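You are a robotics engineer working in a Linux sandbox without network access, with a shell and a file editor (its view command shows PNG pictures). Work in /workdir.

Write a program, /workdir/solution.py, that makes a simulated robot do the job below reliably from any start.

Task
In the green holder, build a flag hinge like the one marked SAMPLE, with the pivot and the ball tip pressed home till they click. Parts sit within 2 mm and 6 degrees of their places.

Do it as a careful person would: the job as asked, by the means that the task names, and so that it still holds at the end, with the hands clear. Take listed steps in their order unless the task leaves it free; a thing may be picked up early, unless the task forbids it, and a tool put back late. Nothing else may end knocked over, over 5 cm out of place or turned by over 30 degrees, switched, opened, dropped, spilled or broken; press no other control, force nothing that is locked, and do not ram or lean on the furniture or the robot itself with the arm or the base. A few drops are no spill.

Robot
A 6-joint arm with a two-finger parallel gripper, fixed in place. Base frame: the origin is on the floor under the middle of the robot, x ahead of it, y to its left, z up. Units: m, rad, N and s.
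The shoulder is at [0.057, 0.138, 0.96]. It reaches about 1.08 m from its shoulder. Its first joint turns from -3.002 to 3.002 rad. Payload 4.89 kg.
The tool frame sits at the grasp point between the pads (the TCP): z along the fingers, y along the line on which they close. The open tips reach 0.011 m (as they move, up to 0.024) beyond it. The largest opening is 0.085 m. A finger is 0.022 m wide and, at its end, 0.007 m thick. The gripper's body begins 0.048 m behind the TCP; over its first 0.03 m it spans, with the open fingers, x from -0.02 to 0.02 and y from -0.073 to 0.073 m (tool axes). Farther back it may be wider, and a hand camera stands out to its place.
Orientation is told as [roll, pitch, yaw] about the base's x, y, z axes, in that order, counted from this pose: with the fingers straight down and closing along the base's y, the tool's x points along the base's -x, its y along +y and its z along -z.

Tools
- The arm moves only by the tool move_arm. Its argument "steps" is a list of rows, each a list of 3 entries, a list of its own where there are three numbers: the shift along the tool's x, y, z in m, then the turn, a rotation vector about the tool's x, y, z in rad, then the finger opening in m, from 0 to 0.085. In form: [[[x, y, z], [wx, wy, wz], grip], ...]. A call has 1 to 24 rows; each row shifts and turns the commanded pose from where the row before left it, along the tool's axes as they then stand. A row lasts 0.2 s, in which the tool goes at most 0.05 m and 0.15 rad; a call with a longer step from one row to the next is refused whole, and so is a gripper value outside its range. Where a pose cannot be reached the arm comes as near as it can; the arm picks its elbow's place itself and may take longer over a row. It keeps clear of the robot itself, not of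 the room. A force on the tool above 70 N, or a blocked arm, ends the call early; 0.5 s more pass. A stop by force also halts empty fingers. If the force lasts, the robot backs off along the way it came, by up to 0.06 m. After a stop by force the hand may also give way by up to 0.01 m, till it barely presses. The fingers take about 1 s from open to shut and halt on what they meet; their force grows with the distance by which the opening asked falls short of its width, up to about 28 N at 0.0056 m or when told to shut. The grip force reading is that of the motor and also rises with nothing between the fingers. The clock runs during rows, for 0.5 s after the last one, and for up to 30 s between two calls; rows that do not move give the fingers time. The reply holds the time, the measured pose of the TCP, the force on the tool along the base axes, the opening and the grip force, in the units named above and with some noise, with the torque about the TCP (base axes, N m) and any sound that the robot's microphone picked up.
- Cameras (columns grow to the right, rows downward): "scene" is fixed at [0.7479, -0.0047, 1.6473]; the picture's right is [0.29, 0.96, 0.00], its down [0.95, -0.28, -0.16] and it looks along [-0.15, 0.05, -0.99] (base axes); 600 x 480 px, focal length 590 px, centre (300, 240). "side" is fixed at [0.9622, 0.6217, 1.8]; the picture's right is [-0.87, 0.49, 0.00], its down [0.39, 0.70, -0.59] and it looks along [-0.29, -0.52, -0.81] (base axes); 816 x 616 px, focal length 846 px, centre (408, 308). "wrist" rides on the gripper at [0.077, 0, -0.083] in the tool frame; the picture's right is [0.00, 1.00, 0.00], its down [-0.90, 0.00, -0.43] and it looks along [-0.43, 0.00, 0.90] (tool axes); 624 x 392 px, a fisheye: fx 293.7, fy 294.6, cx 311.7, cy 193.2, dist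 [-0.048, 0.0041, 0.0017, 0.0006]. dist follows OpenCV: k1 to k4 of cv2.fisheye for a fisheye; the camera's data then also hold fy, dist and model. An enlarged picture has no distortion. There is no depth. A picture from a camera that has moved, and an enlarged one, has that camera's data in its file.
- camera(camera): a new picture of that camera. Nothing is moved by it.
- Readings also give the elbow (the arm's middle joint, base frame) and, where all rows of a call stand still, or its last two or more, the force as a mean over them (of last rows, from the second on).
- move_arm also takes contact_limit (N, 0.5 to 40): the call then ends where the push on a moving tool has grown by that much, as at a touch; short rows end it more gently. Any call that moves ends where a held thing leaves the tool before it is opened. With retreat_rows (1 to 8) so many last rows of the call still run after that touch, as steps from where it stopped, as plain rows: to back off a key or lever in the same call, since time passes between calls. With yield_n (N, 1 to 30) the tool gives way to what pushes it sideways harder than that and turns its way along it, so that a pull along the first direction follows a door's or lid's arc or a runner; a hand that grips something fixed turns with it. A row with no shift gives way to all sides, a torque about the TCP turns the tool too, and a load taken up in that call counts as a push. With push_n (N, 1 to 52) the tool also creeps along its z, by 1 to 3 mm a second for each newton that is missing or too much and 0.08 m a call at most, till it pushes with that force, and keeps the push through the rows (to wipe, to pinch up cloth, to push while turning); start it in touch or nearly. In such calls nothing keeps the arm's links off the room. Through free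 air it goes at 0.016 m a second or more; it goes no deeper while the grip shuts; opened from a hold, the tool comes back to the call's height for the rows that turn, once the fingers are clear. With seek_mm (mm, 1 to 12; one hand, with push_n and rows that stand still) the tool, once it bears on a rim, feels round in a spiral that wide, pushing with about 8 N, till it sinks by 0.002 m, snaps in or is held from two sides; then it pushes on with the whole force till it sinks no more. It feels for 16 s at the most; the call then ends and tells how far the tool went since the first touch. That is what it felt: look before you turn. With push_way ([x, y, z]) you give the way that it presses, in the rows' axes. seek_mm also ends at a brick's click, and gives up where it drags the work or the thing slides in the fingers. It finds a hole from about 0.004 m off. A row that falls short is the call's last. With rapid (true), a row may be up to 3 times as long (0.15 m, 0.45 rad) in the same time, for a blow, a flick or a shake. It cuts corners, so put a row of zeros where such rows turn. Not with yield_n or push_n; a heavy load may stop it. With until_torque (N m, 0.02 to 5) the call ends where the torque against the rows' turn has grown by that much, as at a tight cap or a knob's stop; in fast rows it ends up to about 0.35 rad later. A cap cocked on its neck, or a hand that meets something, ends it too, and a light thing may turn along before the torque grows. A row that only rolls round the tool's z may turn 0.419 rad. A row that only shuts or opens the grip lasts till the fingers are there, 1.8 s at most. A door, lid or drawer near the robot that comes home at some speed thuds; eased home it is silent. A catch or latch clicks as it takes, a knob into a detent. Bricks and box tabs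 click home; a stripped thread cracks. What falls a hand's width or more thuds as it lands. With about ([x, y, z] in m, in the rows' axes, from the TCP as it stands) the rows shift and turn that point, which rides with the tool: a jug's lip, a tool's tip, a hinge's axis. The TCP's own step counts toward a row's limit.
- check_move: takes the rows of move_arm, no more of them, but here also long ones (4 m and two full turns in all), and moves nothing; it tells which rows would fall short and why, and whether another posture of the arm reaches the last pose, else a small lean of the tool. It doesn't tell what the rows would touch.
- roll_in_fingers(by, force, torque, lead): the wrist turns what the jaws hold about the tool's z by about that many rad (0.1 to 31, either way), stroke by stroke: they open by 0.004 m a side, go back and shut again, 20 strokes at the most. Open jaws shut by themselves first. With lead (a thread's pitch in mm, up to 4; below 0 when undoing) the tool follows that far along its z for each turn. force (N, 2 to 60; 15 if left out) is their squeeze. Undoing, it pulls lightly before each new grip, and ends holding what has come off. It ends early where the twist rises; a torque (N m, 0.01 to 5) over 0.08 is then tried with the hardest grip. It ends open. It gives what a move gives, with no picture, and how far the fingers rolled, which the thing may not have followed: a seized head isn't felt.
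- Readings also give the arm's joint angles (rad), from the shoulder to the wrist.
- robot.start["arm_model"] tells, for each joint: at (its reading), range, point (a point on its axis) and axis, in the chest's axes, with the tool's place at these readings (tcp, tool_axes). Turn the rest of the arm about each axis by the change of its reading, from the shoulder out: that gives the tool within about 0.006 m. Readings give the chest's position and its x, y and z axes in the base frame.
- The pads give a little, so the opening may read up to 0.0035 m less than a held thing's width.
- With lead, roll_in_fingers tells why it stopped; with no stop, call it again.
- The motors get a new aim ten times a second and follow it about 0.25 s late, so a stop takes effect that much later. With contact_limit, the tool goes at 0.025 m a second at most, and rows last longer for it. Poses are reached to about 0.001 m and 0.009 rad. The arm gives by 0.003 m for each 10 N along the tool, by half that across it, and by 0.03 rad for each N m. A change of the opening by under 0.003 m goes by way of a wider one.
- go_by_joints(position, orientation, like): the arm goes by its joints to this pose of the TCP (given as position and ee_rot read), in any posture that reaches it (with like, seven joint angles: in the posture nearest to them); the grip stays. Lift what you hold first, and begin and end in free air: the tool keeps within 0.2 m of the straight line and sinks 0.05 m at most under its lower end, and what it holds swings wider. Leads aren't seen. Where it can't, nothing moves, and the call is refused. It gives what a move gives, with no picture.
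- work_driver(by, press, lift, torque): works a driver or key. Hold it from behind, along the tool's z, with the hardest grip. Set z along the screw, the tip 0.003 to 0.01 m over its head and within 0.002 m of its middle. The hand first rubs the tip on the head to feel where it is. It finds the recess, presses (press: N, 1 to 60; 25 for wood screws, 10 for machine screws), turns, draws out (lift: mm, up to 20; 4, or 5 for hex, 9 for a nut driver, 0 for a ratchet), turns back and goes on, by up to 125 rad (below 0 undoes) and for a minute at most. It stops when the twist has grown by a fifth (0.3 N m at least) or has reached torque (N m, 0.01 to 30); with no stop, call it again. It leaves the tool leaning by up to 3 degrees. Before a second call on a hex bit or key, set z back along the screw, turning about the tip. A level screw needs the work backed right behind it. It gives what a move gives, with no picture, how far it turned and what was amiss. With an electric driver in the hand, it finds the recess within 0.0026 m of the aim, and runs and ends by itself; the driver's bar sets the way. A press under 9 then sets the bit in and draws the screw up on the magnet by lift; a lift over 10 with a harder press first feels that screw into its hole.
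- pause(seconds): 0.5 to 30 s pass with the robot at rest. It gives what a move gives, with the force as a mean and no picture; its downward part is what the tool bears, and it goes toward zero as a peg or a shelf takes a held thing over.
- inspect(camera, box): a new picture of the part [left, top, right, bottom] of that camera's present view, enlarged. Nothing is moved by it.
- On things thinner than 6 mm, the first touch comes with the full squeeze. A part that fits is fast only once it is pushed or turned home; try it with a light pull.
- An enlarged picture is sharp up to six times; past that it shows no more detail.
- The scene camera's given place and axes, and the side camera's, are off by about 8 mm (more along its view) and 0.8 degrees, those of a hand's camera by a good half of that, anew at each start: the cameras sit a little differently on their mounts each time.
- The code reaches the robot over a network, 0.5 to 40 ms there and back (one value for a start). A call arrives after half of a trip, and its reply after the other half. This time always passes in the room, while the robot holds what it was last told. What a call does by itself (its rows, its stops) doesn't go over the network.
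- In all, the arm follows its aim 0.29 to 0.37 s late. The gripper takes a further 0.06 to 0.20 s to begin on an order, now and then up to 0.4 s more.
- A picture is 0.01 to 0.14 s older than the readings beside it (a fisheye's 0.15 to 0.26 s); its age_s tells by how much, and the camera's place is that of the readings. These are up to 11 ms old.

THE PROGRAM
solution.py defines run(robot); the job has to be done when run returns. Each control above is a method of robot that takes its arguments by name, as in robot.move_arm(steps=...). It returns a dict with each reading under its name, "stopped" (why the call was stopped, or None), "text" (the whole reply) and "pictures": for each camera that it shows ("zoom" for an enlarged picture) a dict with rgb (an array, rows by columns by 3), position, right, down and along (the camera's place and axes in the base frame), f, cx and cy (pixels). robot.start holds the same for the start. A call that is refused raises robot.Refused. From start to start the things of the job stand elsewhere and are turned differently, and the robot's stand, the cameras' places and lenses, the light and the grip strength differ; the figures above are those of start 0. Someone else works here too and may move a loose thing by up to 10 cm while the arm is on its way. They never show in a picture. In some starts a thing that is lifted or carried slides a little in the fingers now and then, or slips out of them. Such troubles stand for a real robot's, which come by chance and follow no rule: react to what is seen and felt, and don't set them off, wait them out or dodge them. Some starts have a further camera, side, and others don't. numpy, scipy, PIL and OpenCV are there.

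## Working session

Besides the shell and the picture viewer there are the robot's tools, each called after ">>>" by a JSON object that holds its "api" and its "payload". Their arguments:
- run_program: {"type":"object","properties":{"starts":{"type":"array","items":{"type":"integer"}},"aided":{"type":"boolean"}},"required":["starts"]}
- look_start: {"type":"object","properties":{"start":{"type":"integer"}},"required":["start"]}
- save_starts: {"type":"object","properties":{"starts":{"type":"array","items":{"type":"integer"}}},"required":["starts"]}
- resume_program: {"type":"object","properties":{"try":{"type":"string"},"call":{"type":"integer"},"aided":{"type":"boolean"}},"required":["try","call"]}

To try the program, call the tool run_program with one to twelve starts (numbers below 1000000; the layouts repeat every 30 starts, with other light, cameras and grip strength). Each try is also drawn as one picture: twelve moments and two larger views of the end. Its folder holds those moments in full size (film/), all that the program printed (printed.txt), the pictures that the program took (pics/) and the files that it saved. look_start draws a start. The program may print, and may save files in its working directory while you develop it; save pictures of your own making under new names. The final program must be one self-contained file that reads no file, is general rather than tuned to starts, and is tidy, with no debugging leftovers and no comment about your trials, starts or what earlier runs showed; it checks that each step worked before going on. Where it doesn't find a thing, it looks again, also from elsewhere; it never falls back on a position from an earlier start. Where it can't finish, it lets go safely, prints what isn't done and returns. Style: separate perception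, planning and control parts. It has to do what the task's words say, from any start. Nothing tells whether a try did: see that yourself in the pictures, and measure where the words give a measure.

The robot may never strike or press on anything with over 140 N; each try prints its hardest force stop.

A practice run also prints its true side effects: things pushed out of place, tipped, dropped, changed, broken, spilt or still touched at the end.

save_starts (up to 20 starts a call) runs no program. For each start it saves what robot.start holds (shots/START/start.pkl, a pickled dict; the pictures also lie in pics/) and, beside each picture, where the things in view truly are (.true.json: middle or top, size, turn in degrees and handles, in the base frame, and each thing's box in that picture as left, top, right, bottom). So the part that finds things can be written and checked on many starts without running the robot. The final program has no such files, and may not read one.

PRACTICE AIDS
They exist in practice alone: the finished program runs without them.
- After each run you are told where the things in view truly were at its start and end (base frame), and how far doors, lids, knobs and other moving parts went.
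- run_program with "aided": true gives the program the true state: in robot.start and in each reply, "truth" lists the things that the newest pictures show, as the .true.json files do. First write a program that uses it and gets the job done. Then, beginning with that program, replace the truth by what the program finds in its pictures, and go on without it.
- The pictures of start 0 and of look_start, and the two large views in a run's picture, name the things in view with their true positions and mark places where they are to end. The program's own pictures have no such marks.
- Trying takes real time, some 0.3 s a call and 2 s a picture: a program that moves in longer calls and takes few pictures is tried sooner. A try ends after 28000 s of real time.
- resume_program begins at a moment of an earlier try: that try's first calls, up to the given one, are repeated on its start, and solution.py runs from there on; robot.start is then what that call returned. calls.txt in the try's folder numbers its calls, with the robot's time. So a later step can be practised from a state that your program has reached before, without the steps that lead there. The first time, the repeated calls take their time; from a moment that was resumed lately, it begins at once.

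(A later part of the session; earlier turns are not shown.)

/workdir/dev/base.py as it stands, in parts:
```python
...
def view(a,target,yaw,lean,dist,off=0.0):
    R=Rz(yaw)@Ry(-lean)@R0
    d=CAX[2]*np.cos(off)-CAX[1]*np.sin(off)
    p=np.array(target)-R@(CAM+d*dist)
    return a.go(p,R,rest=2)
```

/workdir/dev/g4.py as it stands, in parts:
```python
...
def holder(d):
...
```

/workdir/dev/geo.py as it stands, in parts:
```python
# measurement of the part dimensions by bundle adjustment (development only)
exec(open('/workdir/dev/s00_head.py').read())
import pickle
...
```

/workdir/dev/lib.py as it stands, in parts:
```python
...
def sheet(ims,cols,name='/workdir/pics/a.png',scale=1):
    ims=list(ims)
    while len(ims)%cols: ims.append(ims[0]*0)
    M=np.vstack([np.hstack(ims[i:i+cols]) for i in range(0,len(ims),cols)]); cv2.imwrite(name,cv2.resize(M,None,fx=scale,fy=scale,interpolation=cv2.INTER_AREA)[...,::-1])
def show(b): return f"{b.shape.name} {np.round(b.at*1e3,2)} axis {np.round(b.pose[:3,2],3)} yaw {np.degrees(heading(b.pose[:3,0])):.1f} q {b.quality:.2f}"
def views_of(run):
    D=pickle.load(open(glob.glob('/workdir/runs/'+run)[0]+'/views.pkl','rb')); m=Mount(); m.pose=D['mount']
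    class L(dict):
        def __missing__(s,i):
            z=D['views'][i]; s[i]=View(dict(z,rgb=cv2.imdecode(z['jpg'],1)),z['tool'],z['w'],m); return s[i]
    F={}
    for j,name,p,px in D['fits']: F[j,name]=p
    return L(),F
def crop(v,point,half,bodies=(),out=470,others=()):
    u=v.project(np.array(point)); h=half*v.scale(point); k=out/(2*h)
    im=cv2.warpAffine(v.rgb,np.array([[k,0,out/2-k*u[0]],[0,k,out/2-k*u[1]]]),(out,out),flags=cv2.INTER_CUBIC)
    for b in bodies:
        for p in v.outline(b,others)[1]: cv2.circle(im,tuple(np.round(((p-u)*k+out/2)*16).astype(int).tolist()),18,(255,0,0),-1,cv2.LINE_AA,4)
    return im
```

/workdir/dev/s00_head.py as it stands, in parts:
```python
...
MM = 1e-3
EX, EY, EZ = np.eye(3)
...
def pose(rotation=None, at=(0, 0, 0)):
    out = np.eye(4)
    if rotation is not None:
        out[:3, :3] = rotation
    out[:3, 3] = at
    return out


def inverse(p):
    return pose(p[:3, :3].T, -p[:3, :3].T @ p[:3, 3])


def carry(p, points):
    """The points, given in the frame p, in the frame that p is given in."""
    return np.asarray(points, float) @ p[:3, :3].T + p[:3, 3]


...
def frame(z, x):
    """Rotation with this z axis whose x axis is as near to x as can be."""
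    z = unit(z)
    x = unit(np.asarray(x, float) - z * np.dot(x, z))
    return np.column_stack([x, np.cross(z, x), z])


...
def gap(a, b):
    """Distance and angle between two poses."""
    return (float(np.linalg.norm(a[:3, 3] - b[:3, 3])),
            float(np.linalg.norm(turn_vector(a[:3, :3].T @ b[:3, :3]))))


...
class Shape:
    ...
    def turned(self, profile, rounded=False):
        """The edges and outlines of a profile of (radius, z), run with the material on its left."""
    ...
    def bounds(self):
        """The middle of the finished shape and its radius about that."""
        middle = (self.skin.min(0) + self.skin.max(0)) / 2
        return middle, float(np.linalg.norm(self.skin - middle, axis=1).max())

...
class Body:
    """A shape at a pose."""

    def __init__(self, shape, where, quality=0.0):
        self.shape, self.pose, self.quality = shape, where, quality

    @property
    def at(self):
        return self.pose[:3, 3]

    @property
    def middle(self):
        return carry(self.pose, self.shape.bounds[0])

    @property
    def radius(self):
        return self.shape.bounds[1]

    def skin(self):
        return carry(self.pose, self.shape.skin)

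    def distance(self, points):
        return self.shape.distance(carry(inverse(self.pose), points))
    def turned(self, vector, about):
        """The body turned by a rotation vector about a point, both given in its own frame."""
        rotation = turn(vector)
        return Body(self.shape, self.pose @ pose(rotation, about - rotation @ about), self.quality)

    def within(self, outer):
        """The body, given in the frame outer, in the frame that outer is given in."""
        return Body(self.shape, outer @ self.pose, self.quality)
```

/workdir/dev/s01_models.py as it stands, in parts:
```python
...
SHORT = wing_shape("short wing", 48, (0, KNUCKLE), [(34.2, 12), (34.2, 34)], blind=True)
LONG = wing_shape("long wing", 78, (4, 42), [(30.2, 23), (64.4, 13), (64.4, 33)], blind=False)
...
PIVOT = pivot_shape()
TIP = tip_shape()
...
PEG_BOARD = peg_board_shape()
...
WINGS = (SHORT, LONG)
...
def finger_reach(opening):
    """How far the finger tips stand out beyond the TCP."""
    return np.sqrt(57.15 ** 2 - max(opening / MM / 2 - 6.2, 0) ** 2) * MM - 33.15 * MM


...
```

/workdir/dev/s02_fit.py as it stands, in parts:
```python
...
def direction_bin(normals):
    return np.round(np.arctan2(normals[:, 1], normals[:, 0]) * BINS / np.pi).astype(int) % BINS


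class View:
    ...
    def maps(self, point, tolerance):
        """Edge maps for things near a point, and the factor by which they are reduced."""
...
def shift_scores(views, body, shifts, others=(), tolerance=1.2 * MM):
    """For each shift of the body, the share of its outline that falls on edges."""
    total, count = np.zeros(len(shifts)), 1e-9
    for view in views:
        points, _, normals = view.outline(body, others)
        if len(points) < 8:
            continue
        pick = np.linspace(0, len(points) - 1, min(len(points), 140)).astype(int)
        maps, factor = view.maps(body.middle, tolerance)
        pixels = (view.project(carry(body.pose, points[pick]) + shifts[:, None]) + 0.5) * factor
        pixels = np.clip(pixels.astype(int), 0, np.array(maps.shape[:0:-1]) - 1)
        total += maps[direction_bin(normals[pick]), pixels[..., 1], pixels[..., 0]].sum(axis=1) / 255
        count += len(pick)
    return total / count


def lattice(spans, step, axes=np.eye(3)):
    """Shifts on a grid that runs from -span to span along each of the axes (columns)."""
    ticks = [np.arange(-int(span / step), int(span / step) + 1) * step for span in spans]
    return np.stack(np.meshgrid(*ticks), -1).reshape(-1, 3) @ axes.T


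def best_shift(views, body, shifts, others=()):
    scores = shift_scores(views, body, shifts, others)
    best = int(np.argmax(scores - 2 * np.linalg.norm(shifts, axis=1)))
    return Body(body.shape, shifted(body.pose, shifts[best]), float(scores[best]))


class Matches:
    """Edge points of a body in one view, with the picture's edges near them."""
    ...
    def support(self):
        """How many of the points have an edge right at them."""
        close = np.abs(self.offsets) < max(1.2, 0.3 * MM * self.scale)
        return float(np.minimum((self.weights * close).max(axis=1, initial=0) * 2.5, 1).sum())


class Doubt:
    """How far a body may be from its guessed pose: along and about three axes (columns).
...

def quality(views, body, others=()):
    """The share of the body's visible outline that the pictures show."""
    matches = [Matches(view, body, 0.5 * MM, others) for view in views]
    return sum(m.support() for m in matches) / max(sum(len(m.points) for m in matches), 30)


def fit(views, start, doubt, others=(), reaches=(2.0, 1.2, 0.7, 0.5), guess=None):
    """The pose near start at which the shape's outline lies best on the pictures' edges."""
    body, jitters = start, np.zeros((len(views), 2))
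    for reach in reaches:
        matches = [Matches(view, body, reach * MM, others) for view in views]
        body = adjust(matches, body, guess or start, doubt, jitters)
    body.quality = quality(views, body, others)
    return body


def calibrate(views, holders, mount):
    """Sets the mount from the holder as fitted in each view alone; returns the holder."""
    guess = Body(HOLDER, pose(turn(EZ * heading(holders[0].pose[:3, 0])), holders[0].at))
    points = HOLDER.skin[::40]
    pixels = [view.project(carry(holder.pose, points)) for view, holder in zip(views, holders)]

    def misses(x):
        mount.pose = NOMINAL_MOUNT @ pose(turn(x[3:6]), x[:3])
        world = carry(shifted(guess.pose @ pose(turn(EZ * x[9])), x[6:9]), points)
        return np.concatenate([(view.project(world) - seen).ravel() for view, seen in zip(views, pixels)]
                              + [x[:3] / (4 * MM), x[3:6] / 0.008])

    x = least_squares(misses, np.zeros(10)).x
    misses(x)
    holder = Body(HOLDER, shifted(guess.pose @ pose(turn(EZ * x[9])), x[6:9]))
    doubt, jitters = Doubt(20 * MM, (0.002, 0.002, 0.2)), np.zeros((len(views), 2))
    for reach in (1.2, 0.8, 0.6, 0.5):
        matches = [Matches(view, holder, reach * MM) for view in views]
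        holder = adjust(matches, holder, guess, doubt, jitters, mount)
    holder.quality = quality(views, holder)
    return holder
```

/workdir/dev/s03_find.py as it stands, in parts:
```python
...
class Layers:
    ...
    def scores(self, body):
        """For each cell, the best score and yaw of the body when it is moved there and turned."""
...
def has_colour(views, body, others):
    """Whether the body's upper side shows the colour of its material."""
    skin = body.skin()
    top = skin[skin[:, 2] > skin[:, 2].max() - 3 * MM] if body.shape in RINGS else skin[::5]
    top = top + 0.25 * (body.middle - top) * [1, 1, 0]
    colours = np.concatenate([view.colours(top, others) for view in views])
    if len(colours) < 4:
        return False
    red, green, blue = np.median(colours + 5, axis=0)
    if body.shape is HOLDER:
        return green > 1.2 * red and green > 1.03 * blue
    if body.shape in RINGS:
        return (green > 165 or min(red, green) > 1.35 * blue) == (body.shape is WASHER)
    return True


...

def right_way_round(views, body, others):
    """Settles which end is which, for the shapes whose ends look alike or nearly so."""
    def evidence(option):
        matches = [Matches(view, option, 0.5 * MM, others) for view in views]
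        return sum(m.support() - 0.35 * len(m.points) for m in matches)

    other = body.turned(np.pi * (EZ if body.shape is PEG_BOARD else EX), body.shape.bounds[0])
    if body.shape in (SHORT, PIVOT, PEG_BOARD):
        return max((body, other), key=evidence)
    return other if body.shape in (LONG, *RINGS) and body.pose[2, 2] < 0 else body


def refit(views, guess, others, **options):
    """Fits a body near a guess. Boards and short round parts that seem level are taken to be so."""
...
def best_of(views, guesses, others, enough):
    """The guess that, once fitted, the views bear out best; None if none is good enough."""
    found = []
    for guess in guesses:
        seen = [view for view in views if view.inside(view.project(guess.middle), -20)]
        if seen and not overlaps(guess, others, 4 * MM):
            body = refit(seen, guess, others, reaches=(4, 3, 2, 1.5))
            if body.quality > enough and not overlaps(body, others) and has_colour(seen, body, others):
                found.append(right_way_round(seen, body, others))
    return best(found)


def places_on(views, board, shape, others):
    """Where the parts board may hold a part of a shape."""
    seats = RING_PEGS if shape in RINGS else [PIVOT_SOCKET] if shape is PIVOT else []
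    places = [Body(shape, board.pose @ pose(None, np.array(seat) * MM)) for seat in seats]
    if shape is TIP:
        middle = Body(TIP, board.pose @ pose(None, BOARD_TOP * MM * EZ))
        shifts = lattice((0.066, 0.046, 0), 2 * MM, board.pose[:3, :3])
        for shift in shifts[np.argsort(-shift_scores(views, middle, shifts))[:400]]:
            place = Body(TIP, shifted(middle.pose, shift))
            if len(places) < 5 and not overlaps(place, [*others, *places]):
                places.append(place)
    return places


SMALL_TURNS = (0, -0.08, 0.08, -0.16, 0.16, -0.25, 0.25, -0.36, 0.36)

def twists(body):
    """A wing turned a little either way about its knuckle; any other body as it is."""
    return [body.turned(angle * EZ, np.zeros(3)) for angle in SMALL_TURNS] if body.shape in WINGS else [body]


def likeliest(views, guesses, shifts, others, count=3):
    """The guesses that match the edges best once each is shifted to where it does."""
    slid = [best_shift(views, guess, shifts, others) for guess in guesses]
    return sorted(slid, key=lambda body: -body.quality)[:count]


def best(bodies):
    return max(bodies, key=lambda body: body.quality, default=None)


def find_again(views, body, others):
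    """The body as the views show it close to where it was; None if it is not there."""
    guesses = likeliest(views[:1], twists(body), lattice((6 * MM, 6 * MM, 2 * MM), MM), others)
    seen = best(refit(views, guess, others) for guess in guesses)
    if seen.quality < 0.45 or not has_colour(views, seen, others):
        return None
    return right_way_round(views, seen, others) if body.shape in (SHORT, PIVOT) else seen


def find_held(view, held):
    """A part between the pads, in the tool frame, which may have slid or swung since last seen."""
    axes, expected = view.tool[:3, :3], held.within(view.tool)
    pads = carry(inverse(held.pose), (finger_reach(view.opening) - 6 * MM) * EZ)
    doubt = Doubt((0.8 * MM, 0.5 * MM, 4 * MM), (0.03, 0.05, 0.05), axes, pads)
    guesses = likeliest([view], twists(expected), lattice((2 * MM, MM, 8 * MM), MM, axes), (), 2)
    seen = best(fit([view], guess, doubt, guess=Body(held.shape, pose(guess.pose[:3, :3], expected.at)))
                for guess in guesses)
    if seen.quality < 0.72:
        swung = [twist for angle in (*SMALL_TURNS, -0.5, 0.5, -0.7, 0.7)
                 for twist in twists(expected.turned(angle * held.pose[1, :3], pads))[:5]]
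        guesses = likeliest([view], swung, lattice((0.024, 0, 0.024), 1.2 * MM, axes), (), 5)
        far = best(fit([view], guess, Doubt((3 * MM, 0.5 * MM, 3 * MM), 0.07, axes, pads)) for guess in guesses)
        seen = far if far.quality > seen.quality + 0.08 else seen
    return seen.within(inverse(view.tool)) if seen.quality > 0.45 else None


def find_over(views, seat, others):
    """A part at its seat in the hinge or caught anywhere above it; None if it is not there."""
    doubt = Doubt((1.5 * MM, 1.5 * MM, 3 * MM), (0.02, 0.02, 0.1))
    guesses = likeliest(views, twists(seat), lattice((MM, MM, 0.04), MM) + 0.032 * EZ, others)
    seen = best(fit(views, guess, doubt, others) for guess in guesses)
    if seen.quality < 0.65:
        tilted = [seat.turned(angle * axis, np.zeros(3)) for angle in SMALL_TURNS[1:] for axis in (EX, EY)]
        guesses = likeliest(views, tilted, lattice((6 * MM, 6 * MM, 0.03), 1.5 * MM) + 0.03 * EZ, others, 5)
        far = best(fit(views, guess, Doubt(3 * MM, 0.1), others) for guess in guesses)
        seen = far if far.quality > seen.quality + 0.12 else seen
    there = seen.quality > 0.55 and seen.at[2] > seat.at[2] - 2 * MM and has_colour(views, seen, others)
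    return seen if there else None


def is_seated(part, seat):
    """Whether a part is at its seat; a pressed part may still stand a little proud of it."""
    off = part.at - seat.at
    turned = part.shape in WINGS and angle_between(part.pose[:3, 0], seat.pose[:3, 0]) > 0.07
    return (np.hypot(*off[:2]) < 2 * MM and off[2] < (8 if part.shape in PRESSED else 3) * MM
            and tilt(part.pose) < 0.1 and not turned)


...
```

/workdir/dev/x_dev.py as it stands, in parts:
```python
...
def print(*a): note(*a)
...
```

```bash
cd /workdir/dev; python - <<'E'
s=open('s00_head.py').read()
s=s.replace('''    """A shape at a pose."""

    def __init__(self, shape, where, quality=0.0):
        self.shape, self.pose, self.quality = shape, where, quality
''','''    """A shape at a pose.

    If it was fitted to pictures, so many points of its outline should be visible in them, and
    its quality is the share of those at which they do show an edge.
    """

    def __init__(self, shape, where, quality=0.0, visible=0):
        self.shape, self.pose, self.quality, self.visible = shape, where, quality, visible

    @property
    def evidence(self):
        """How much the pictures speak for this pose; parts that it would hide count for nothing."""
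        return (self.quality - 0.4) * self.visible
''')
s=s.replace("about - rotation @ about), self.quality)","about - rotation @ about))")
s=s.replace("return Body(self.shape, outer @ self.pose, self.quality)","return Body(self.shape, outer @ self.pose, self.quality, self.visible)")
open('s00_head.py','w').write(s)

s=open('s02_fit.py').read()
s=s.replace('''    """For each shift of the body, the share of its outline that falls on edges."""
    total, count = np.zeros(len(shifts)), 1e-9''','''    """For each shift of the body, the share of its outline that falls on edges; and its length."""
    total, visible = np.zeros(len(shifts)), 0''')
s=s.replace('''        total += maps[direction_bin(normals[pick]), pixels[..., 1], pixels[..., 0]].sum(axis=1) / 255
        count += len(pick)
    return total / count''','''        hits = maps[direction_bin(normals[pick]), pixels[..., 1], pixels[..., 0]]
        total += len(points) * hits.mean(axis=1) / 255
        visible += len(points)
    return total / max(visible, 1), visible''')
s=s.replace('''    scores = shift_scores(views, body, shifts, others)
''','''    scores, visible = shift_scores(views, body, shifts, others)
''')
s=s.replace("float(scores[best]))","float(scores[best]), visible)")
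s=s.replace('''def quality(views, body, others=()):
    """The share of the body's visible outline that the pictures show."""
    matches = [Matches(view, body, 0.5 * MM, others) for view in views]
    return sum(m.support() for m in matches) / max(sum(len(m.points) for m in matches), 30)
''','''def rated(views, body, others=()):
    """The body with the quality that the views give it."""
    matches = [Matches(view, body, 0.5 * MM, others) for view in views]
    visible = max(sum(len(match.points) for match in matches), 30)
    return Body(body.shape, body.pose, sum(match.support() for match in matches) / visible, visible)
''')
s=s.replace('''    body.quality = quality(views, body, others)
    return body''','''    return rated(views, body, others)''')
s=s.replace('''    holder.quality = quality(views, holder)
    return holder''','''    return rated(views, holder)''')
open('s02_fit.py','w').write(s)

s=open('s03_find.py').read()
s=s.replace("green > 165","green > 225")
s=s.replace('''    def evidence(option):
        matches = [Matches(view, option, 0.5 * MM, others) for view in views]
        return sum(m.support() - 0.35 * len(m.points) for m in matches)

    other = body.turned(np.pi * (EZ if body.shape is PEG_BOARD else EX), body.shape.bounds[0])
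    if body.shape in (SHORT, PIVOT, PEG_BOARD):
        return max((body, other), key=evidence)
''','''    flip = np.pi * (EZ if body.shape is PEG_BOARD else EX)
    other = rated(views, body.turned(flip, body.shape.bounds[0]), others)
    if body.shape in (SHORT, PIVOT, PEG_BOARD):
        return best([body, other])
''')
s=s.replace("    return best(found)\n","    return max(found, key=lambda body: body.quality, default=None)\n")
s=s.replace("shift_scores(views, middle, shifts))","shift_scores(views, middle, shifts)[0])")
s=s.replace("key=lambda body: -body.quality)[:count]","key=lambda body: -body.evidence)[:count]")
s=s.replace('''def best(bodies):
    return max(bodies, key=lambda body: body.quality, default=None)
''','''def best(bodies, expected=None):
    """The body that the pictures speak for most, with a bias against a turn from the expected."""
    def worth(body):
        swing = gap(body.pose, expected.pose)[1] if expected and body.shape in WINGS else 0
        return body.evidence - 30 * swing

    return max(bodies, key=worth)
''')
i=s.index("def find_again"); j=s.index("def is_seated")
s=s[:i]+'''def find_again(views, body, others):
    """The body as the views show it close to where it was; None if it is not there."""
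    shifts = lattice((6 * MM, 6 * MM, 0), MM)
    guesses = [likeliest(views[:1], options, shifts, others, 2) for options in ([body], twists(body))]
    seen = best([refit(views, guess, others) for guess in itertools.chain(*guesses)], body)
    if seen.quality < 0.45 or (seen.quality < 0.85 and not has_colour(views, seen, others)):
        return None
    return right_way_round(views, seen, others) if body.shape in (SHORT, PIVOT) else seen


def find_held(view, held):
    """A part between the pads, in the tool frame, which may have slid or swung since last seen."""
    axes, expected = view.tool[:3, :3], held.within(view.tool)
    pads = carry(inverse(held.pose), (finger_reach(view.opening) - 6 * MM) * EZ)
    doubt = Doubt((0.8 * MM, 0.5 * MM, 4 * MM), (0.03, 0.05, 0.05), axes, pads)
    shifts = lattice((2 * MM, MM, 8 * MM), MM, axes)
    guesses = [likeliest([view], options, shifts, (), 2) for options in ([expected], twists(expected))]
    seen = best([fit([view], guess, doubt, guess=Body(held.shape, pose(guess.pose[:3, :3], expected.at)))
                 for guess in itertools.chain(*guesses)], expected)
    if seen.quality < 0.72:
        swung = [expected.turned(angle * held.pose[1, :3], pads) for angle in (0, *SMALL_TURNS)]
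        swung += [twist for body in swung for twist in twists(body)[:4]]
        guesses = likeliest([view], swung, lattice((0.024, 0, 0.024), 1.2 * MM, axes), (), 5)
        far = best([fit([view], guess, Doubt((3 * MM, 0.5 * MM, 3 * MM), 0.07, axes, pads)) for guess in guesses])
        seen = far if far.evidence > seen.evidence + 0.08 * seen.visible else seen
    return seen.within(inverse(view.tool)) if seen.quality > 0.45 else None


def find_over(views, seat, others):
    """A part at its seat in the hinge or caught anywhere above it; None if it is not there."""
    doubt = Doubt((1.5 * MM, 1.5 * MM, 3 * MM), (0.02, 0.02, 0.1))
    shifts = lattice((MM, MM, 0.04), MM) + 0.032 * EZ
    guesses = [likeliest(views, options, shifts, others, 2) for options in ([seat], twists(seat))]
    seen = best([fit(views, guess, doubt, others) for guess in itertools.chain(*guesses)], seat)
    if seen.quality < 0.65:
        tilted = [seat.turned(angle * axis, np.zeros(3)) for angle in SMALL_TURNS[:8] for axis in (EX, EY)]
        guesses = likeliest(views, tilted, lattice((6 * MM, 6 * MM, 0.03), 1.5 * MM) + 0.03 * EZ, others, 5)
        far = best([fit(views, guess, Doubt(3 * MM, 0.1), others) for guess in guesses])
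        seen = far if far.quality > seen.quality + 0.12 else seen
    there = seen.quality > 0.55 and seen.at[2] > seat.at[2] - 2 * MM and has_colour(views, seen, others)
    return seen if there else None


'''+s[j:]
s=s.replace("SMALL_TURNS = (0, -0.08, 0.08, -0.16, 0.16, -0.25, 0.25, -0.36, 0.36)","SMALL_TURNS = [side * angle for angle in (0.08, 0.16, 0.25, 0.35, 0.46, 0.58, 0.7) for side in (-1, 1)]")
s=s.replace('''    """A wing turned a little either way about its knuckle; any other body as it is."""
    return [body.turned(angle * EZ, np.zeros(3)) for angle in SMALL_TURNS] if body.shape in WINGS else [body]''','''    """The body turned a little either way about its axis, if that makes a difference."""
    return [body.turned(angle * EZ, np.zeros(3)) for angle in SMALL_TURNS if body.shape in WINGS]''')
open('s03_find.py','w').write(s)
E
cat > /tmp/held.py <<'E'
exec(open('/workdir/dev/lib.py').read())
import os
rng=np.random.default_rng(0); n=0; bad=0; t0=time.time()
for d in sorted(glob.glob('/workdir/runs/01[5-9]*')+glob.glob('/workdir/runs/014*')):
    if not os.path.exists(d+'/views.pkl'): continue
    V,F=views_of(os.path.basename(d)); log=open(d+'/log.txt').read()
    for (j,name),p in F.items():
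        if 'wing' not in name or V[j].opening>0.0215: continue
        v=V[j]; shape=SHORT if 'short' in name else LONG
        b=Body(shape,p)
        if d.endswith('015_start3') and 16<=j<=26:
            b=Body(shape,pose(frame(p[:3,2],-v.tool[:3,0]),p[:3,3]))
        elif rated([v],b).quality<.7: continue
        out=[]
        for tw in (0,.38,-.2):
            r=find_held(v,b.turned(tw*EZ,np.zeros(3)).within(inverse(v.tool)))
            e=gap(r.within(v.tool).pose,b.pose) if r else (1,1)
            out.append((round(e[0]*1e3,1),round(np.degrees(e[1]),1).item(),round(r.quality,2) if r else 0)); n+=1
        if max(o[0] for o in out)>1 or max(o[1] for o in out)>2: print(d[-10:],j,name,out); bad+=1
print(n,bad,(time.time()-t0)/n)
E
python /tmp/held.py
```

```text
14_start11 16 short wing [(0.1, 0.0, 0.82), (0.1, 0.0, 0.82), (0.1, 39.4, 0.78)]
014_start2 58 long wing [(0.1, 0.0, 0.9), (0.1, 27.2, 0.79), (0.1, 31.4, 0.82)]
014_start4 51 long wing [(0.1, 0.0, 0.84), (0.1, 26.6, 0.78), (0.1, 23.3, 0.75)]
15_start12 47 long wing [(0.1, 0.0, 0.81), (0.1, 23.6, 0.7), (0.1, 31.9, 0.73)]
15_start21 50 long wing [(0.1, 0.0, 0.78), (0.1, 21.1, 0.68), (0.0, 44.7, 0.77)]
015_start3 16 short wing [(0.1, 1.5, 0.72), (0.1, 24.7, 0.75), (0.1, 39.1, 0.83)]
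015_start3 18 short wing [(0.1, 0.1, 0.88), (0.0, 0.1, 0.88), (0.0, 43.5, 0.85)]
015_start3 21 short wing [(0.1, 0.1, 0.89), (0.1, 0.1, 0.89), (0.0, 31.0, 0.8)]
015_start3 23 short wing [(0.0, 0.1, 0.88), (0.0, 0.1, 0.88), (0.1, 38.0, 0.81)]
015_start3 26 short wing [(0.1, 0.2, 0.86), (0.1, 32.3, 0.77), (0.1, 0.2, 0.86)]
015_start3 37 short wing [(0.1, 0.0, 0.79), (0.1, 0.0, 0.79), (0.1, 48.8, 0.85)]
015_start3 77 long wing [(0.0, 0.0, 0.85), (0.2, 24.0, 0.72), (0.3, 37.8, 0.79)]
87 12 0.7310997398420312
```

```bash
cd /workdir/dev; python - <<'E'
s=open('s03_find.py').read()
i=s.index("SMALL_TURNS ="); j=s.index("def is_seated")
s=s[:i]+'''SWINGS = [side * angle for angle in (0.08, 0.16, 0.25, 0.36, 0.5, 0.7) for side in (-1, 1)]


def twists(body, angles=(-0.14, -0.07, 0.07, 0.14)):
    """The body as it is and, if it is a wing, turned about its knuckle by each of the angles."""
    return [body] + [body.turned(angle * EZ, np.zeros(3)) for angle in angles if body.shape in WINGS]


def best_fit(views, guesses, shifts, refine, others=(), count=3):
    """The best of the guesses once they are shifted onto the edges and refined.

    A wing's leaf is then sought all round, and taken to be elsewhere if the views clearly say so.
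    """
    def refined(options, shifts, count):
        slid = [best_shift(views, option, shifts, others) for option in options]
        return best(map(refine, sorted(slid, key=lambda body: -body.evidence)[:count]))

    seen = refined(guesses, shifts, count)
    if seen.shape in WINGS:
        other = refined(twists(seen, np.arange(-0.8, 0.8, 0.025)), np.zeros((1, 3)), 2)
        return other if other.evidence > seen.evidence + 8 else seen
    return seen


def find_again(views, body, others):
    """The body as the views show it close to where it was; None if it is not there."""
    shifts = lattice((6 * MM, 6 * MM, 0), MM)
    seen = best_fit(views, twists(body), shifts, lambda guess: refit(views, guess, others), others)
    if seen.quality < 0.45 or (seen.quality < 0.85 and not has_colour(views, seen, others)):
        return None
    return right_way_round(views, seen, others) if body.shape in (SHORT, PIVOT) else seen


def find_held(view, held):
    """A part between the pads, in the tool frame, which may have slid or swung since last seen."""
    axes, expected = view.tool[:3, :3], held.within(view.tool)
    pads = carry(inverse(held.pose), (finger_reach(view.opening) - 6 * MM) * EZ)

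    def near(guess):
        doubt = Doubt((0.8 * MM, 0.5 * MM, 4 * MM), (0.03, 0.05, 0.05), axes, pads)
        return fit([view], guess, doubt, guess=Body(held.shape, pose(guess.pose[:3, :3], expected.at)))

    def far(guess):
        return fit([view], guess, Doubt((3 * MM, 0.5 * MM, 3 * MM), 0.07, axes, pads))

    seen = best_fit([view], [expected], lattice((2 * MM, MM, 8 * MM), MM, axes), near)
    if seen.quality < 0.72:
        swung = [twist for angle in (0, *SWINGS) for twist in twists(expected.turned(angle * held.pose[1, :3], pads))]
        other = best_fit([view], swung, lattice((0.024, 0, 0.024), 1.2 * MM, axes), far, count=5)
        seen = other if other.evidence > seen.evidence + 0.08 * seen.visible else seen
    return seen.within(inverse(view.tool)) if seen.quality > 0.45 else None


def find_over(views, seat, others):
    """A part at its seat in the hinge or caught anywhere above it; None if it is not there."""
    def upright(guess):
        return fit(views, guess, Doubt((1.5 * MM, 1.5 * MM, 3 * MM), (0.02, 0.02, 0.1)), others)

    def askew(guess):
        return fit(views, guess, Doubt(3 * MM, 0.1), others)

    seen = best_fit(views, twists(seat), lattice((MM, MM, 0.04), MM) + 0.032 * EZ, upright, others)
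    if seen.quality < 0.65:
        tilted = [seat.turned(angle * axis, np.zeros(3)) for angle in SWINGS[:8] for axis in (EX, EY)]
        other = best_fit(views, tilted, lattice((6 * MM, 6 * MM, 0.03), 1.5 * MM) + 0.03 * EZ, askew, others, 5)
        seen = other if other.quality > seen.quality + 0.12 else seen
    there = seen.quality > 0.55 and seen.at[2] > seat.at[2] - 2 * MM and has_colour(views, seen, others)
    return seen if there else None


'''+s[j:]
s=s.replace('''def right_way_round(''','''def best(bodies):
    return max(bodies, key=lambda body: body.evidence)


def right_way_round(''')
open('s03_find.py','w').write(s)
E
python /tmp/held.py
```

```text
015_start3 16 short wing [(0.1, 1.5, 0.72), (0.1, 24.7, 0.75), (0.1, 1.6, 0.73)]
87 1 0.6769356864622269
```

```bash
cd /workdir; grep -B3 -A1 "heard': 'snap" runs/015_start{3,4,12}/log.txt -h | cut -c1-125 | grep -v "^>"; grep -h "find_over" runs/015_start*/log.txt | sed -E 's/ ax \[[^]]*\]//; s/^ +find_over \[[0-9, ]*\]//; s/\[[0-9]{3}[^]]*\] //' | sort | cut -c1-80
```

```text
   #175 t344.7 [4]  p[811.4, -66.1, 896.9] F[0.32, -0.34, -0.49] w0.0102 g39.1  
   #176 t346.1 [4]  p[809.4, -65.9, 899.7] F[0.0, 0.13, -0.49] w0.0102 g39.1  
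   #177 t350.4 [18] push_n=5 p[809.7, -65.8, 864.1] F[0.1, 0.06, -0.6] w0.0102 g38.9  
   #178 t351.6 [3] push_n=5 p[809.9, -65.6, 859.8] F[-0.38, 0.08, 1.51] w0.0102 g39.3  {'heard': 'snap'}
   #179 t352.7 [2] push_n=2.5 p[809.9, -65.5, 859.8] F[-0.62, 0.43, 2.81] w0.0102 g38.5  
--
   #343 t762.6 [6] push_n=8 p[810.2, -65.2, 895.4] F[-0.59, -0.07, 6.46] w0.0198 g39.5  
   #344 t765.2 [6] push_n=12 p[810.7, -65.5, 892.0] F[-0.72, 0.23, 8.77] w0.0198 g39.1  
   #345 t767.9 [6] push_n=15 p[810.9, -65.6, 890.7] F[-0.56, 0.41, 12.63] w0.0198 g38.7  {'heard': 'snap'}
   #346 t770.1 [4] push_n=2 p[810.1, -65.3, 890.8] F[-0.15, 0.31, 4.31] w0.0198 g39.0  
--
   #96 t203.1 [3] push_n=2.5 p[810.3, -65.1, 859.1] F[0.11, -0.18, 0.36] w0.01 g41.2  
   #97 t204.1 [2] push_n=2.5 p[810.3, -65.1, 859.0] F[-0.06, -0.02, 2.47] w0.01 g41.9  
   #98 t205.9 [6] push_n=8 p[810.3, -65.2, 858.3] F[-0.42, -0.06, 6.45] w0.01 g42.0  {'heard': 'snap'}
   #99 t207.3 [4] push_n=2 p[810.2, -65.2, 858.4] F[-0.02, -0.02, 2.04] w0.01 g41.7  
--
   #263 t538.5 [3] push_n=5 p[810.6, -65.5, 895.9] F[-0.88, 0.4, 3.87] w0.0201 g41.9  
   #264 t541.1 [6] push_n=8 p[810.5, -65.4, 895.0] F[-0.62, 0.6, 6.55] w0.0201 g41.7  
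   #265 t544.0 [6] push_n=12 p[810.7, -65.6, 891.7] F[-0.7, 0.45, 8.21] w0.0201 g41.1  {'heard': 'snap'}
   #266 t546.3 [4] push_n=2 p[810.7, -65.6, 891.6] F[-0.52, 0.49, 3.58] w0.0201 g42.0  
--
   #75 t163.1 [4]  p[688.6, 456.8, 897.3] F[-0.2, 0.08, -0.75] w0.01 g38.8  
   #76 t164.6 [4]  p[688.7, 456.8, 899.4] F[0.17, -0.06, -0.48] w0.01 g39.1  
   #77 t168.8 [18] push_n=5 p[689.1, 456.5, 861.5] F[0.08, 0.2, -0.67] w0.01 g38.7  
   #78 t169.9 [2] push_n=5 p[688.9, 456.7, 859.5] F[-0.47, -0.15, 2.15] w0.01 g39.4  {'heard': 'snap'}
   #79 t171.0 [2] push_n=2.5 p[688.9, 456.6, 859.5] F[-0.35, -0.28, 3.29] w0.01 g38.7  
--
< set_down 21s
   #216 t415.2 [6] push_n=8 p[689.8, 456.6, 894.5] F[0.08, -0.4, 6.24] w0.0195 g38.6  
   #217 t417.9 [6] push_n=12 p[689.8, 456.7, 890.9] F[0.38, -0.53, 8.57] w0.0195 g38.8  {'heard': 'snap'}
   #218 t420.1 [4] push_n=2 p[689.7, 456.5, 890.9] F[0.28, -0.17, 3.38] w0.0195 g39.1  
  ball race yaw -37.0 q 0.93 moved [-0.5, -0.4, 0.7] 8deg
  ball race yaw -81.7 q 0.80 moved [-0.0, 0.4, 0.8] 8deg
  ball race yaw -95.1 q 0.94 moved [-0.2, -0.0, 0.5] 5deg
  ball race yaw -99.2 q 0.84 moved [-0.4, -0.0, 0.9] 9deg
  ball tip yaw -48.5 q 0.92 moved [-0.1, -0.2, 2.0] 4deg
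  ball tip yaw -87.4 q 0.88 moved [0.2, -0.2, 2.1] 3deg
  ball tip yaw -91.3 q 0.87 moved [0.3, -0.3, -0.1] 2deg
  ball tip yaw -97.2 q 0.87 moved [0.1, 0.1, 1.8] 7deg
  long wing yaw 135.2 q 0.80 moved [0.4, -0.2, -0.1] 1deg
  long wing yaw 89.9 q 0.79 moved [0.0, -0.1, -0.1] 1deg
  long wing yaw 89.9 q 0.86 moved [0.3, 0.3, -0.3] 1deg
  long wing yaw 90.1 q 0.83 moved [0.2, -0.4, 0.1] 1deg
  pivot yaw -44.9 q 0.73 moved [-0.3, 0.3, 0.5] 0deg
  pivot yaw -89.9 q 0.78 moved [-0.0, 0.3, 0.2] 0deg
  pivot yaw -90.0 q 0.82 moved [-0.5, -0.1, 0.8] 0deg
  pivot yaw -90.1 q 0.73 moved [0.2, 0.3, 0.7] 0deg
  short wing yaw -44.7 q 0.77 moved [-0.5, 0.6, 0.0] 0deg
  short wing yaw -89.9 q 0.79 moved [0.7, -0.3, 0.0] 0deg
  short wing yaw -90.0 q 0.78 moved [0.4, 0.2, -0.0] 0deg
  short wing yaw -90.5 q 0.79 moved [0.3, 0.9, 0.1] 1deg
  washer yaw -41.1 q 0.95 moved [-0.2, 0.1, 0.3] 4deg
  washer yaw -44.9 q 0.92 moved [0.0, -0.0, 0.4] 1deg
  washer yaw -86.7 q 0.95 moved [-0.1, -0.2, 0.1] 3deg
  washer yaw -88.7 q 0.92 moved [0.1, 0.2, 0.2] 1deg
  washer yaw -89.2 q 0.95 moved [-0.0, -0.0, 0.2] 1deg
  washer yaw -91.3 q 0.96 moved [-0.3, -0.2, 0.4] 2deg
  washer yaw -92.7 q 0.94 moved [-0.2, -0.4, 0.1] 3deg
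  washer yaw -93.2 q 0.93 moved [0.4, -0.0, 0.7] 3deg
 NONE ball tip yaw -80.3 q 0.40 moved [-0.2, 0.3, -10.4] 10deg
 NONE long wing yaw 91.1 q 0.18 moved [-4.2, -6.4, -0.8] 21deg
 NONE short wing yaw -90.0 q 0.27 moved [4.2, 1.4, 3.2] 23deg
 NONE washer yaw -87.1 q 0.63 moved [-0.1, -0.3, -3.4] 3deg
```

```bash
cd /workdir/dev; grep -h "find_over.*ball tip" ../runs/015_start{3,4,12}/log.txt | cut -c1-140; grep -h -A3 "heard': 'snap" ../runs/013_start0/log.txt ../runs/014_start{2,11}/log.txt | cut -c1-130;  cat > /tmp/a.py <<'E'
exec(open('/workdir/dev/lib.py').read())
ims=[]
for run in ('015_start3','015_start4','015_start12'):
    V,F=views_of(run); ks=sorted(j for j,n in F if n=='ball tip')[-2:]
    for j in ks:
        b=Body(TIP,F[j,'ball tip']); ims.append(crop(V[j],b.at+.008*EZ,.024,[b],out=460))
sheet([ims[i] for i in (0,2,4,1,3,5)],3)
E
python /tmp/a.py
```

```text
      find_over [84, 85]  ball tip [810.4, -65.6, 865.4] ax [0.001, 0.021, 1.0] yaw -91.3 q 0.87 moved [0.3, -0.3, -0.1] 2deg
      find_over [67, 68]  ball tip [810.3, -65.3, 866.4] ax [-0.011, 0.011, 1.0] yaw -87.4 q 0.88 moved [0.2, -0.2, 2.1] 3deg
      find_over [54, 55]  ball tip [689.1, 456.2, 867.1] ax [0.001, 0.004, 1.0] yaw -48.5 q 0.92 moved [-0.1, -0.2, 2.0] 4deg
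   #75 t158.4 [6] push_n=6 p[860.1, 85.0, 858.1] F[0.43, 2.61, 4.1] w0.01 g27.8  {'heard': 'snap'}
   #76 t159.9 [4] push_n=2 p[860.0, 84.9, 858.3] F[1.14, 2.68, 1.97] w0.01 g28.1  
> release pivot [860.0, 84.6, 768.9] ax [-0.001, 0.001, 1.0] yaw -104.9 q 0.00
   #77 t161.7 [4]  p[859.7, 84.0, 857.3] F[0.21, 0.26, 0.26] w0.02 g0.1  
--
   #209 t409.3 [6] push_n=12 p[860.8, 84.2, 891.1] F[-0.62, 0.46, 8.47] w0.02 g27.4  {'heard': 'snap'}
   #210 t410.7 [4] push_n=2 p[860.4, 84.5, 891.1] F[-0.14, 0.15, 3.35] w0.02 g28.3  
> release ball tip [859.9, 84.7, 862.9] ax [-0.001, 0.001, 1.0] yaw -104.9 q 0.00
   #211 t412.5 [4]  p[860.3, 84.4, 890.0] F[-0.03, 0.01, 0.36] w0.03 g0.2  
--
   #115 t264.6 [2] push_n=5 p[859.6, -16.1, 861.8] F[-1.0, 0.33, 3.27] w0.01 g42.5  {'heard': 'snap'}
   #116 t265.7 [2] push_n=2.5 p[859.6, -16.1, 861.8] F[-0.72, 0.01, 3.28] w0.01 g43.0  
> press
   #117 t267.5 [6] push_n=8 p[859.6, -16.1, 861.8] F[-0.98, 0.42, 6.82] w0.01 g43.2  
--
   #255 t537.1 [6] push_n=12 p[859.8, -15.0, 891.6] F[-0.32, -0.15, 8.25] w0.0197 g42.9  {'heard': 'snap'}
   #256 t538.6 [4] push_n=2 p[859.7, -14.5, 891.5] F[-0.31, -0.11, 2.48] w0.0197 g42.8  
> release ball tip [860.1, -15.5, 863.8] ax [0.001, 0.002, 1.0] yaw -179.9 q 0.00
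   #257 t540.2 [4]  p[859.6, -14.4, 890.9] F[0.11, 0.02, 0.25] w0.0295 g0.1  
--
   #77 t168.4 [2] push_n=5 p[860.7, -65.0, 861.5] F[-0.51, 0.15, 1.91] w0.0102 g31.1  {'heard': 'snap'}
   #78 t169.5 [2] push_n=2.5 p[860.6, -65.0, 861.0] F[-0.53, 0.0, 2.68] w0.0102 g30.9  
   #79 t170.7 [2] push_n=2.5 p[860.6, -65.0, 861.0] F[-0.02, 0.19, 2.03] w0.0102 g30.8  
> press
--
   #270 t562.9 [6] push_n=15 p[860.4, -66.0, 891.5] F[-0.36, 0.65, 12.76] w0.0194 g30.7  {'heard': 'snap'}
   #271 t564.4 [4] push_n=2 p[859.1, -66.0, 891.9] F[0.33, 0.37, 4.29] w0.0194 g31.3  
> release ball tip [860.1, -65.2, 864.2] ax [0.001, 0.001, 1.0] yaw -104.9 q 0.00
   #272 t566.4 [4]  p[859.1, -66.0, 891.9] F[0.28, 0.04, 0.02] w0.0297 g0.1  
```

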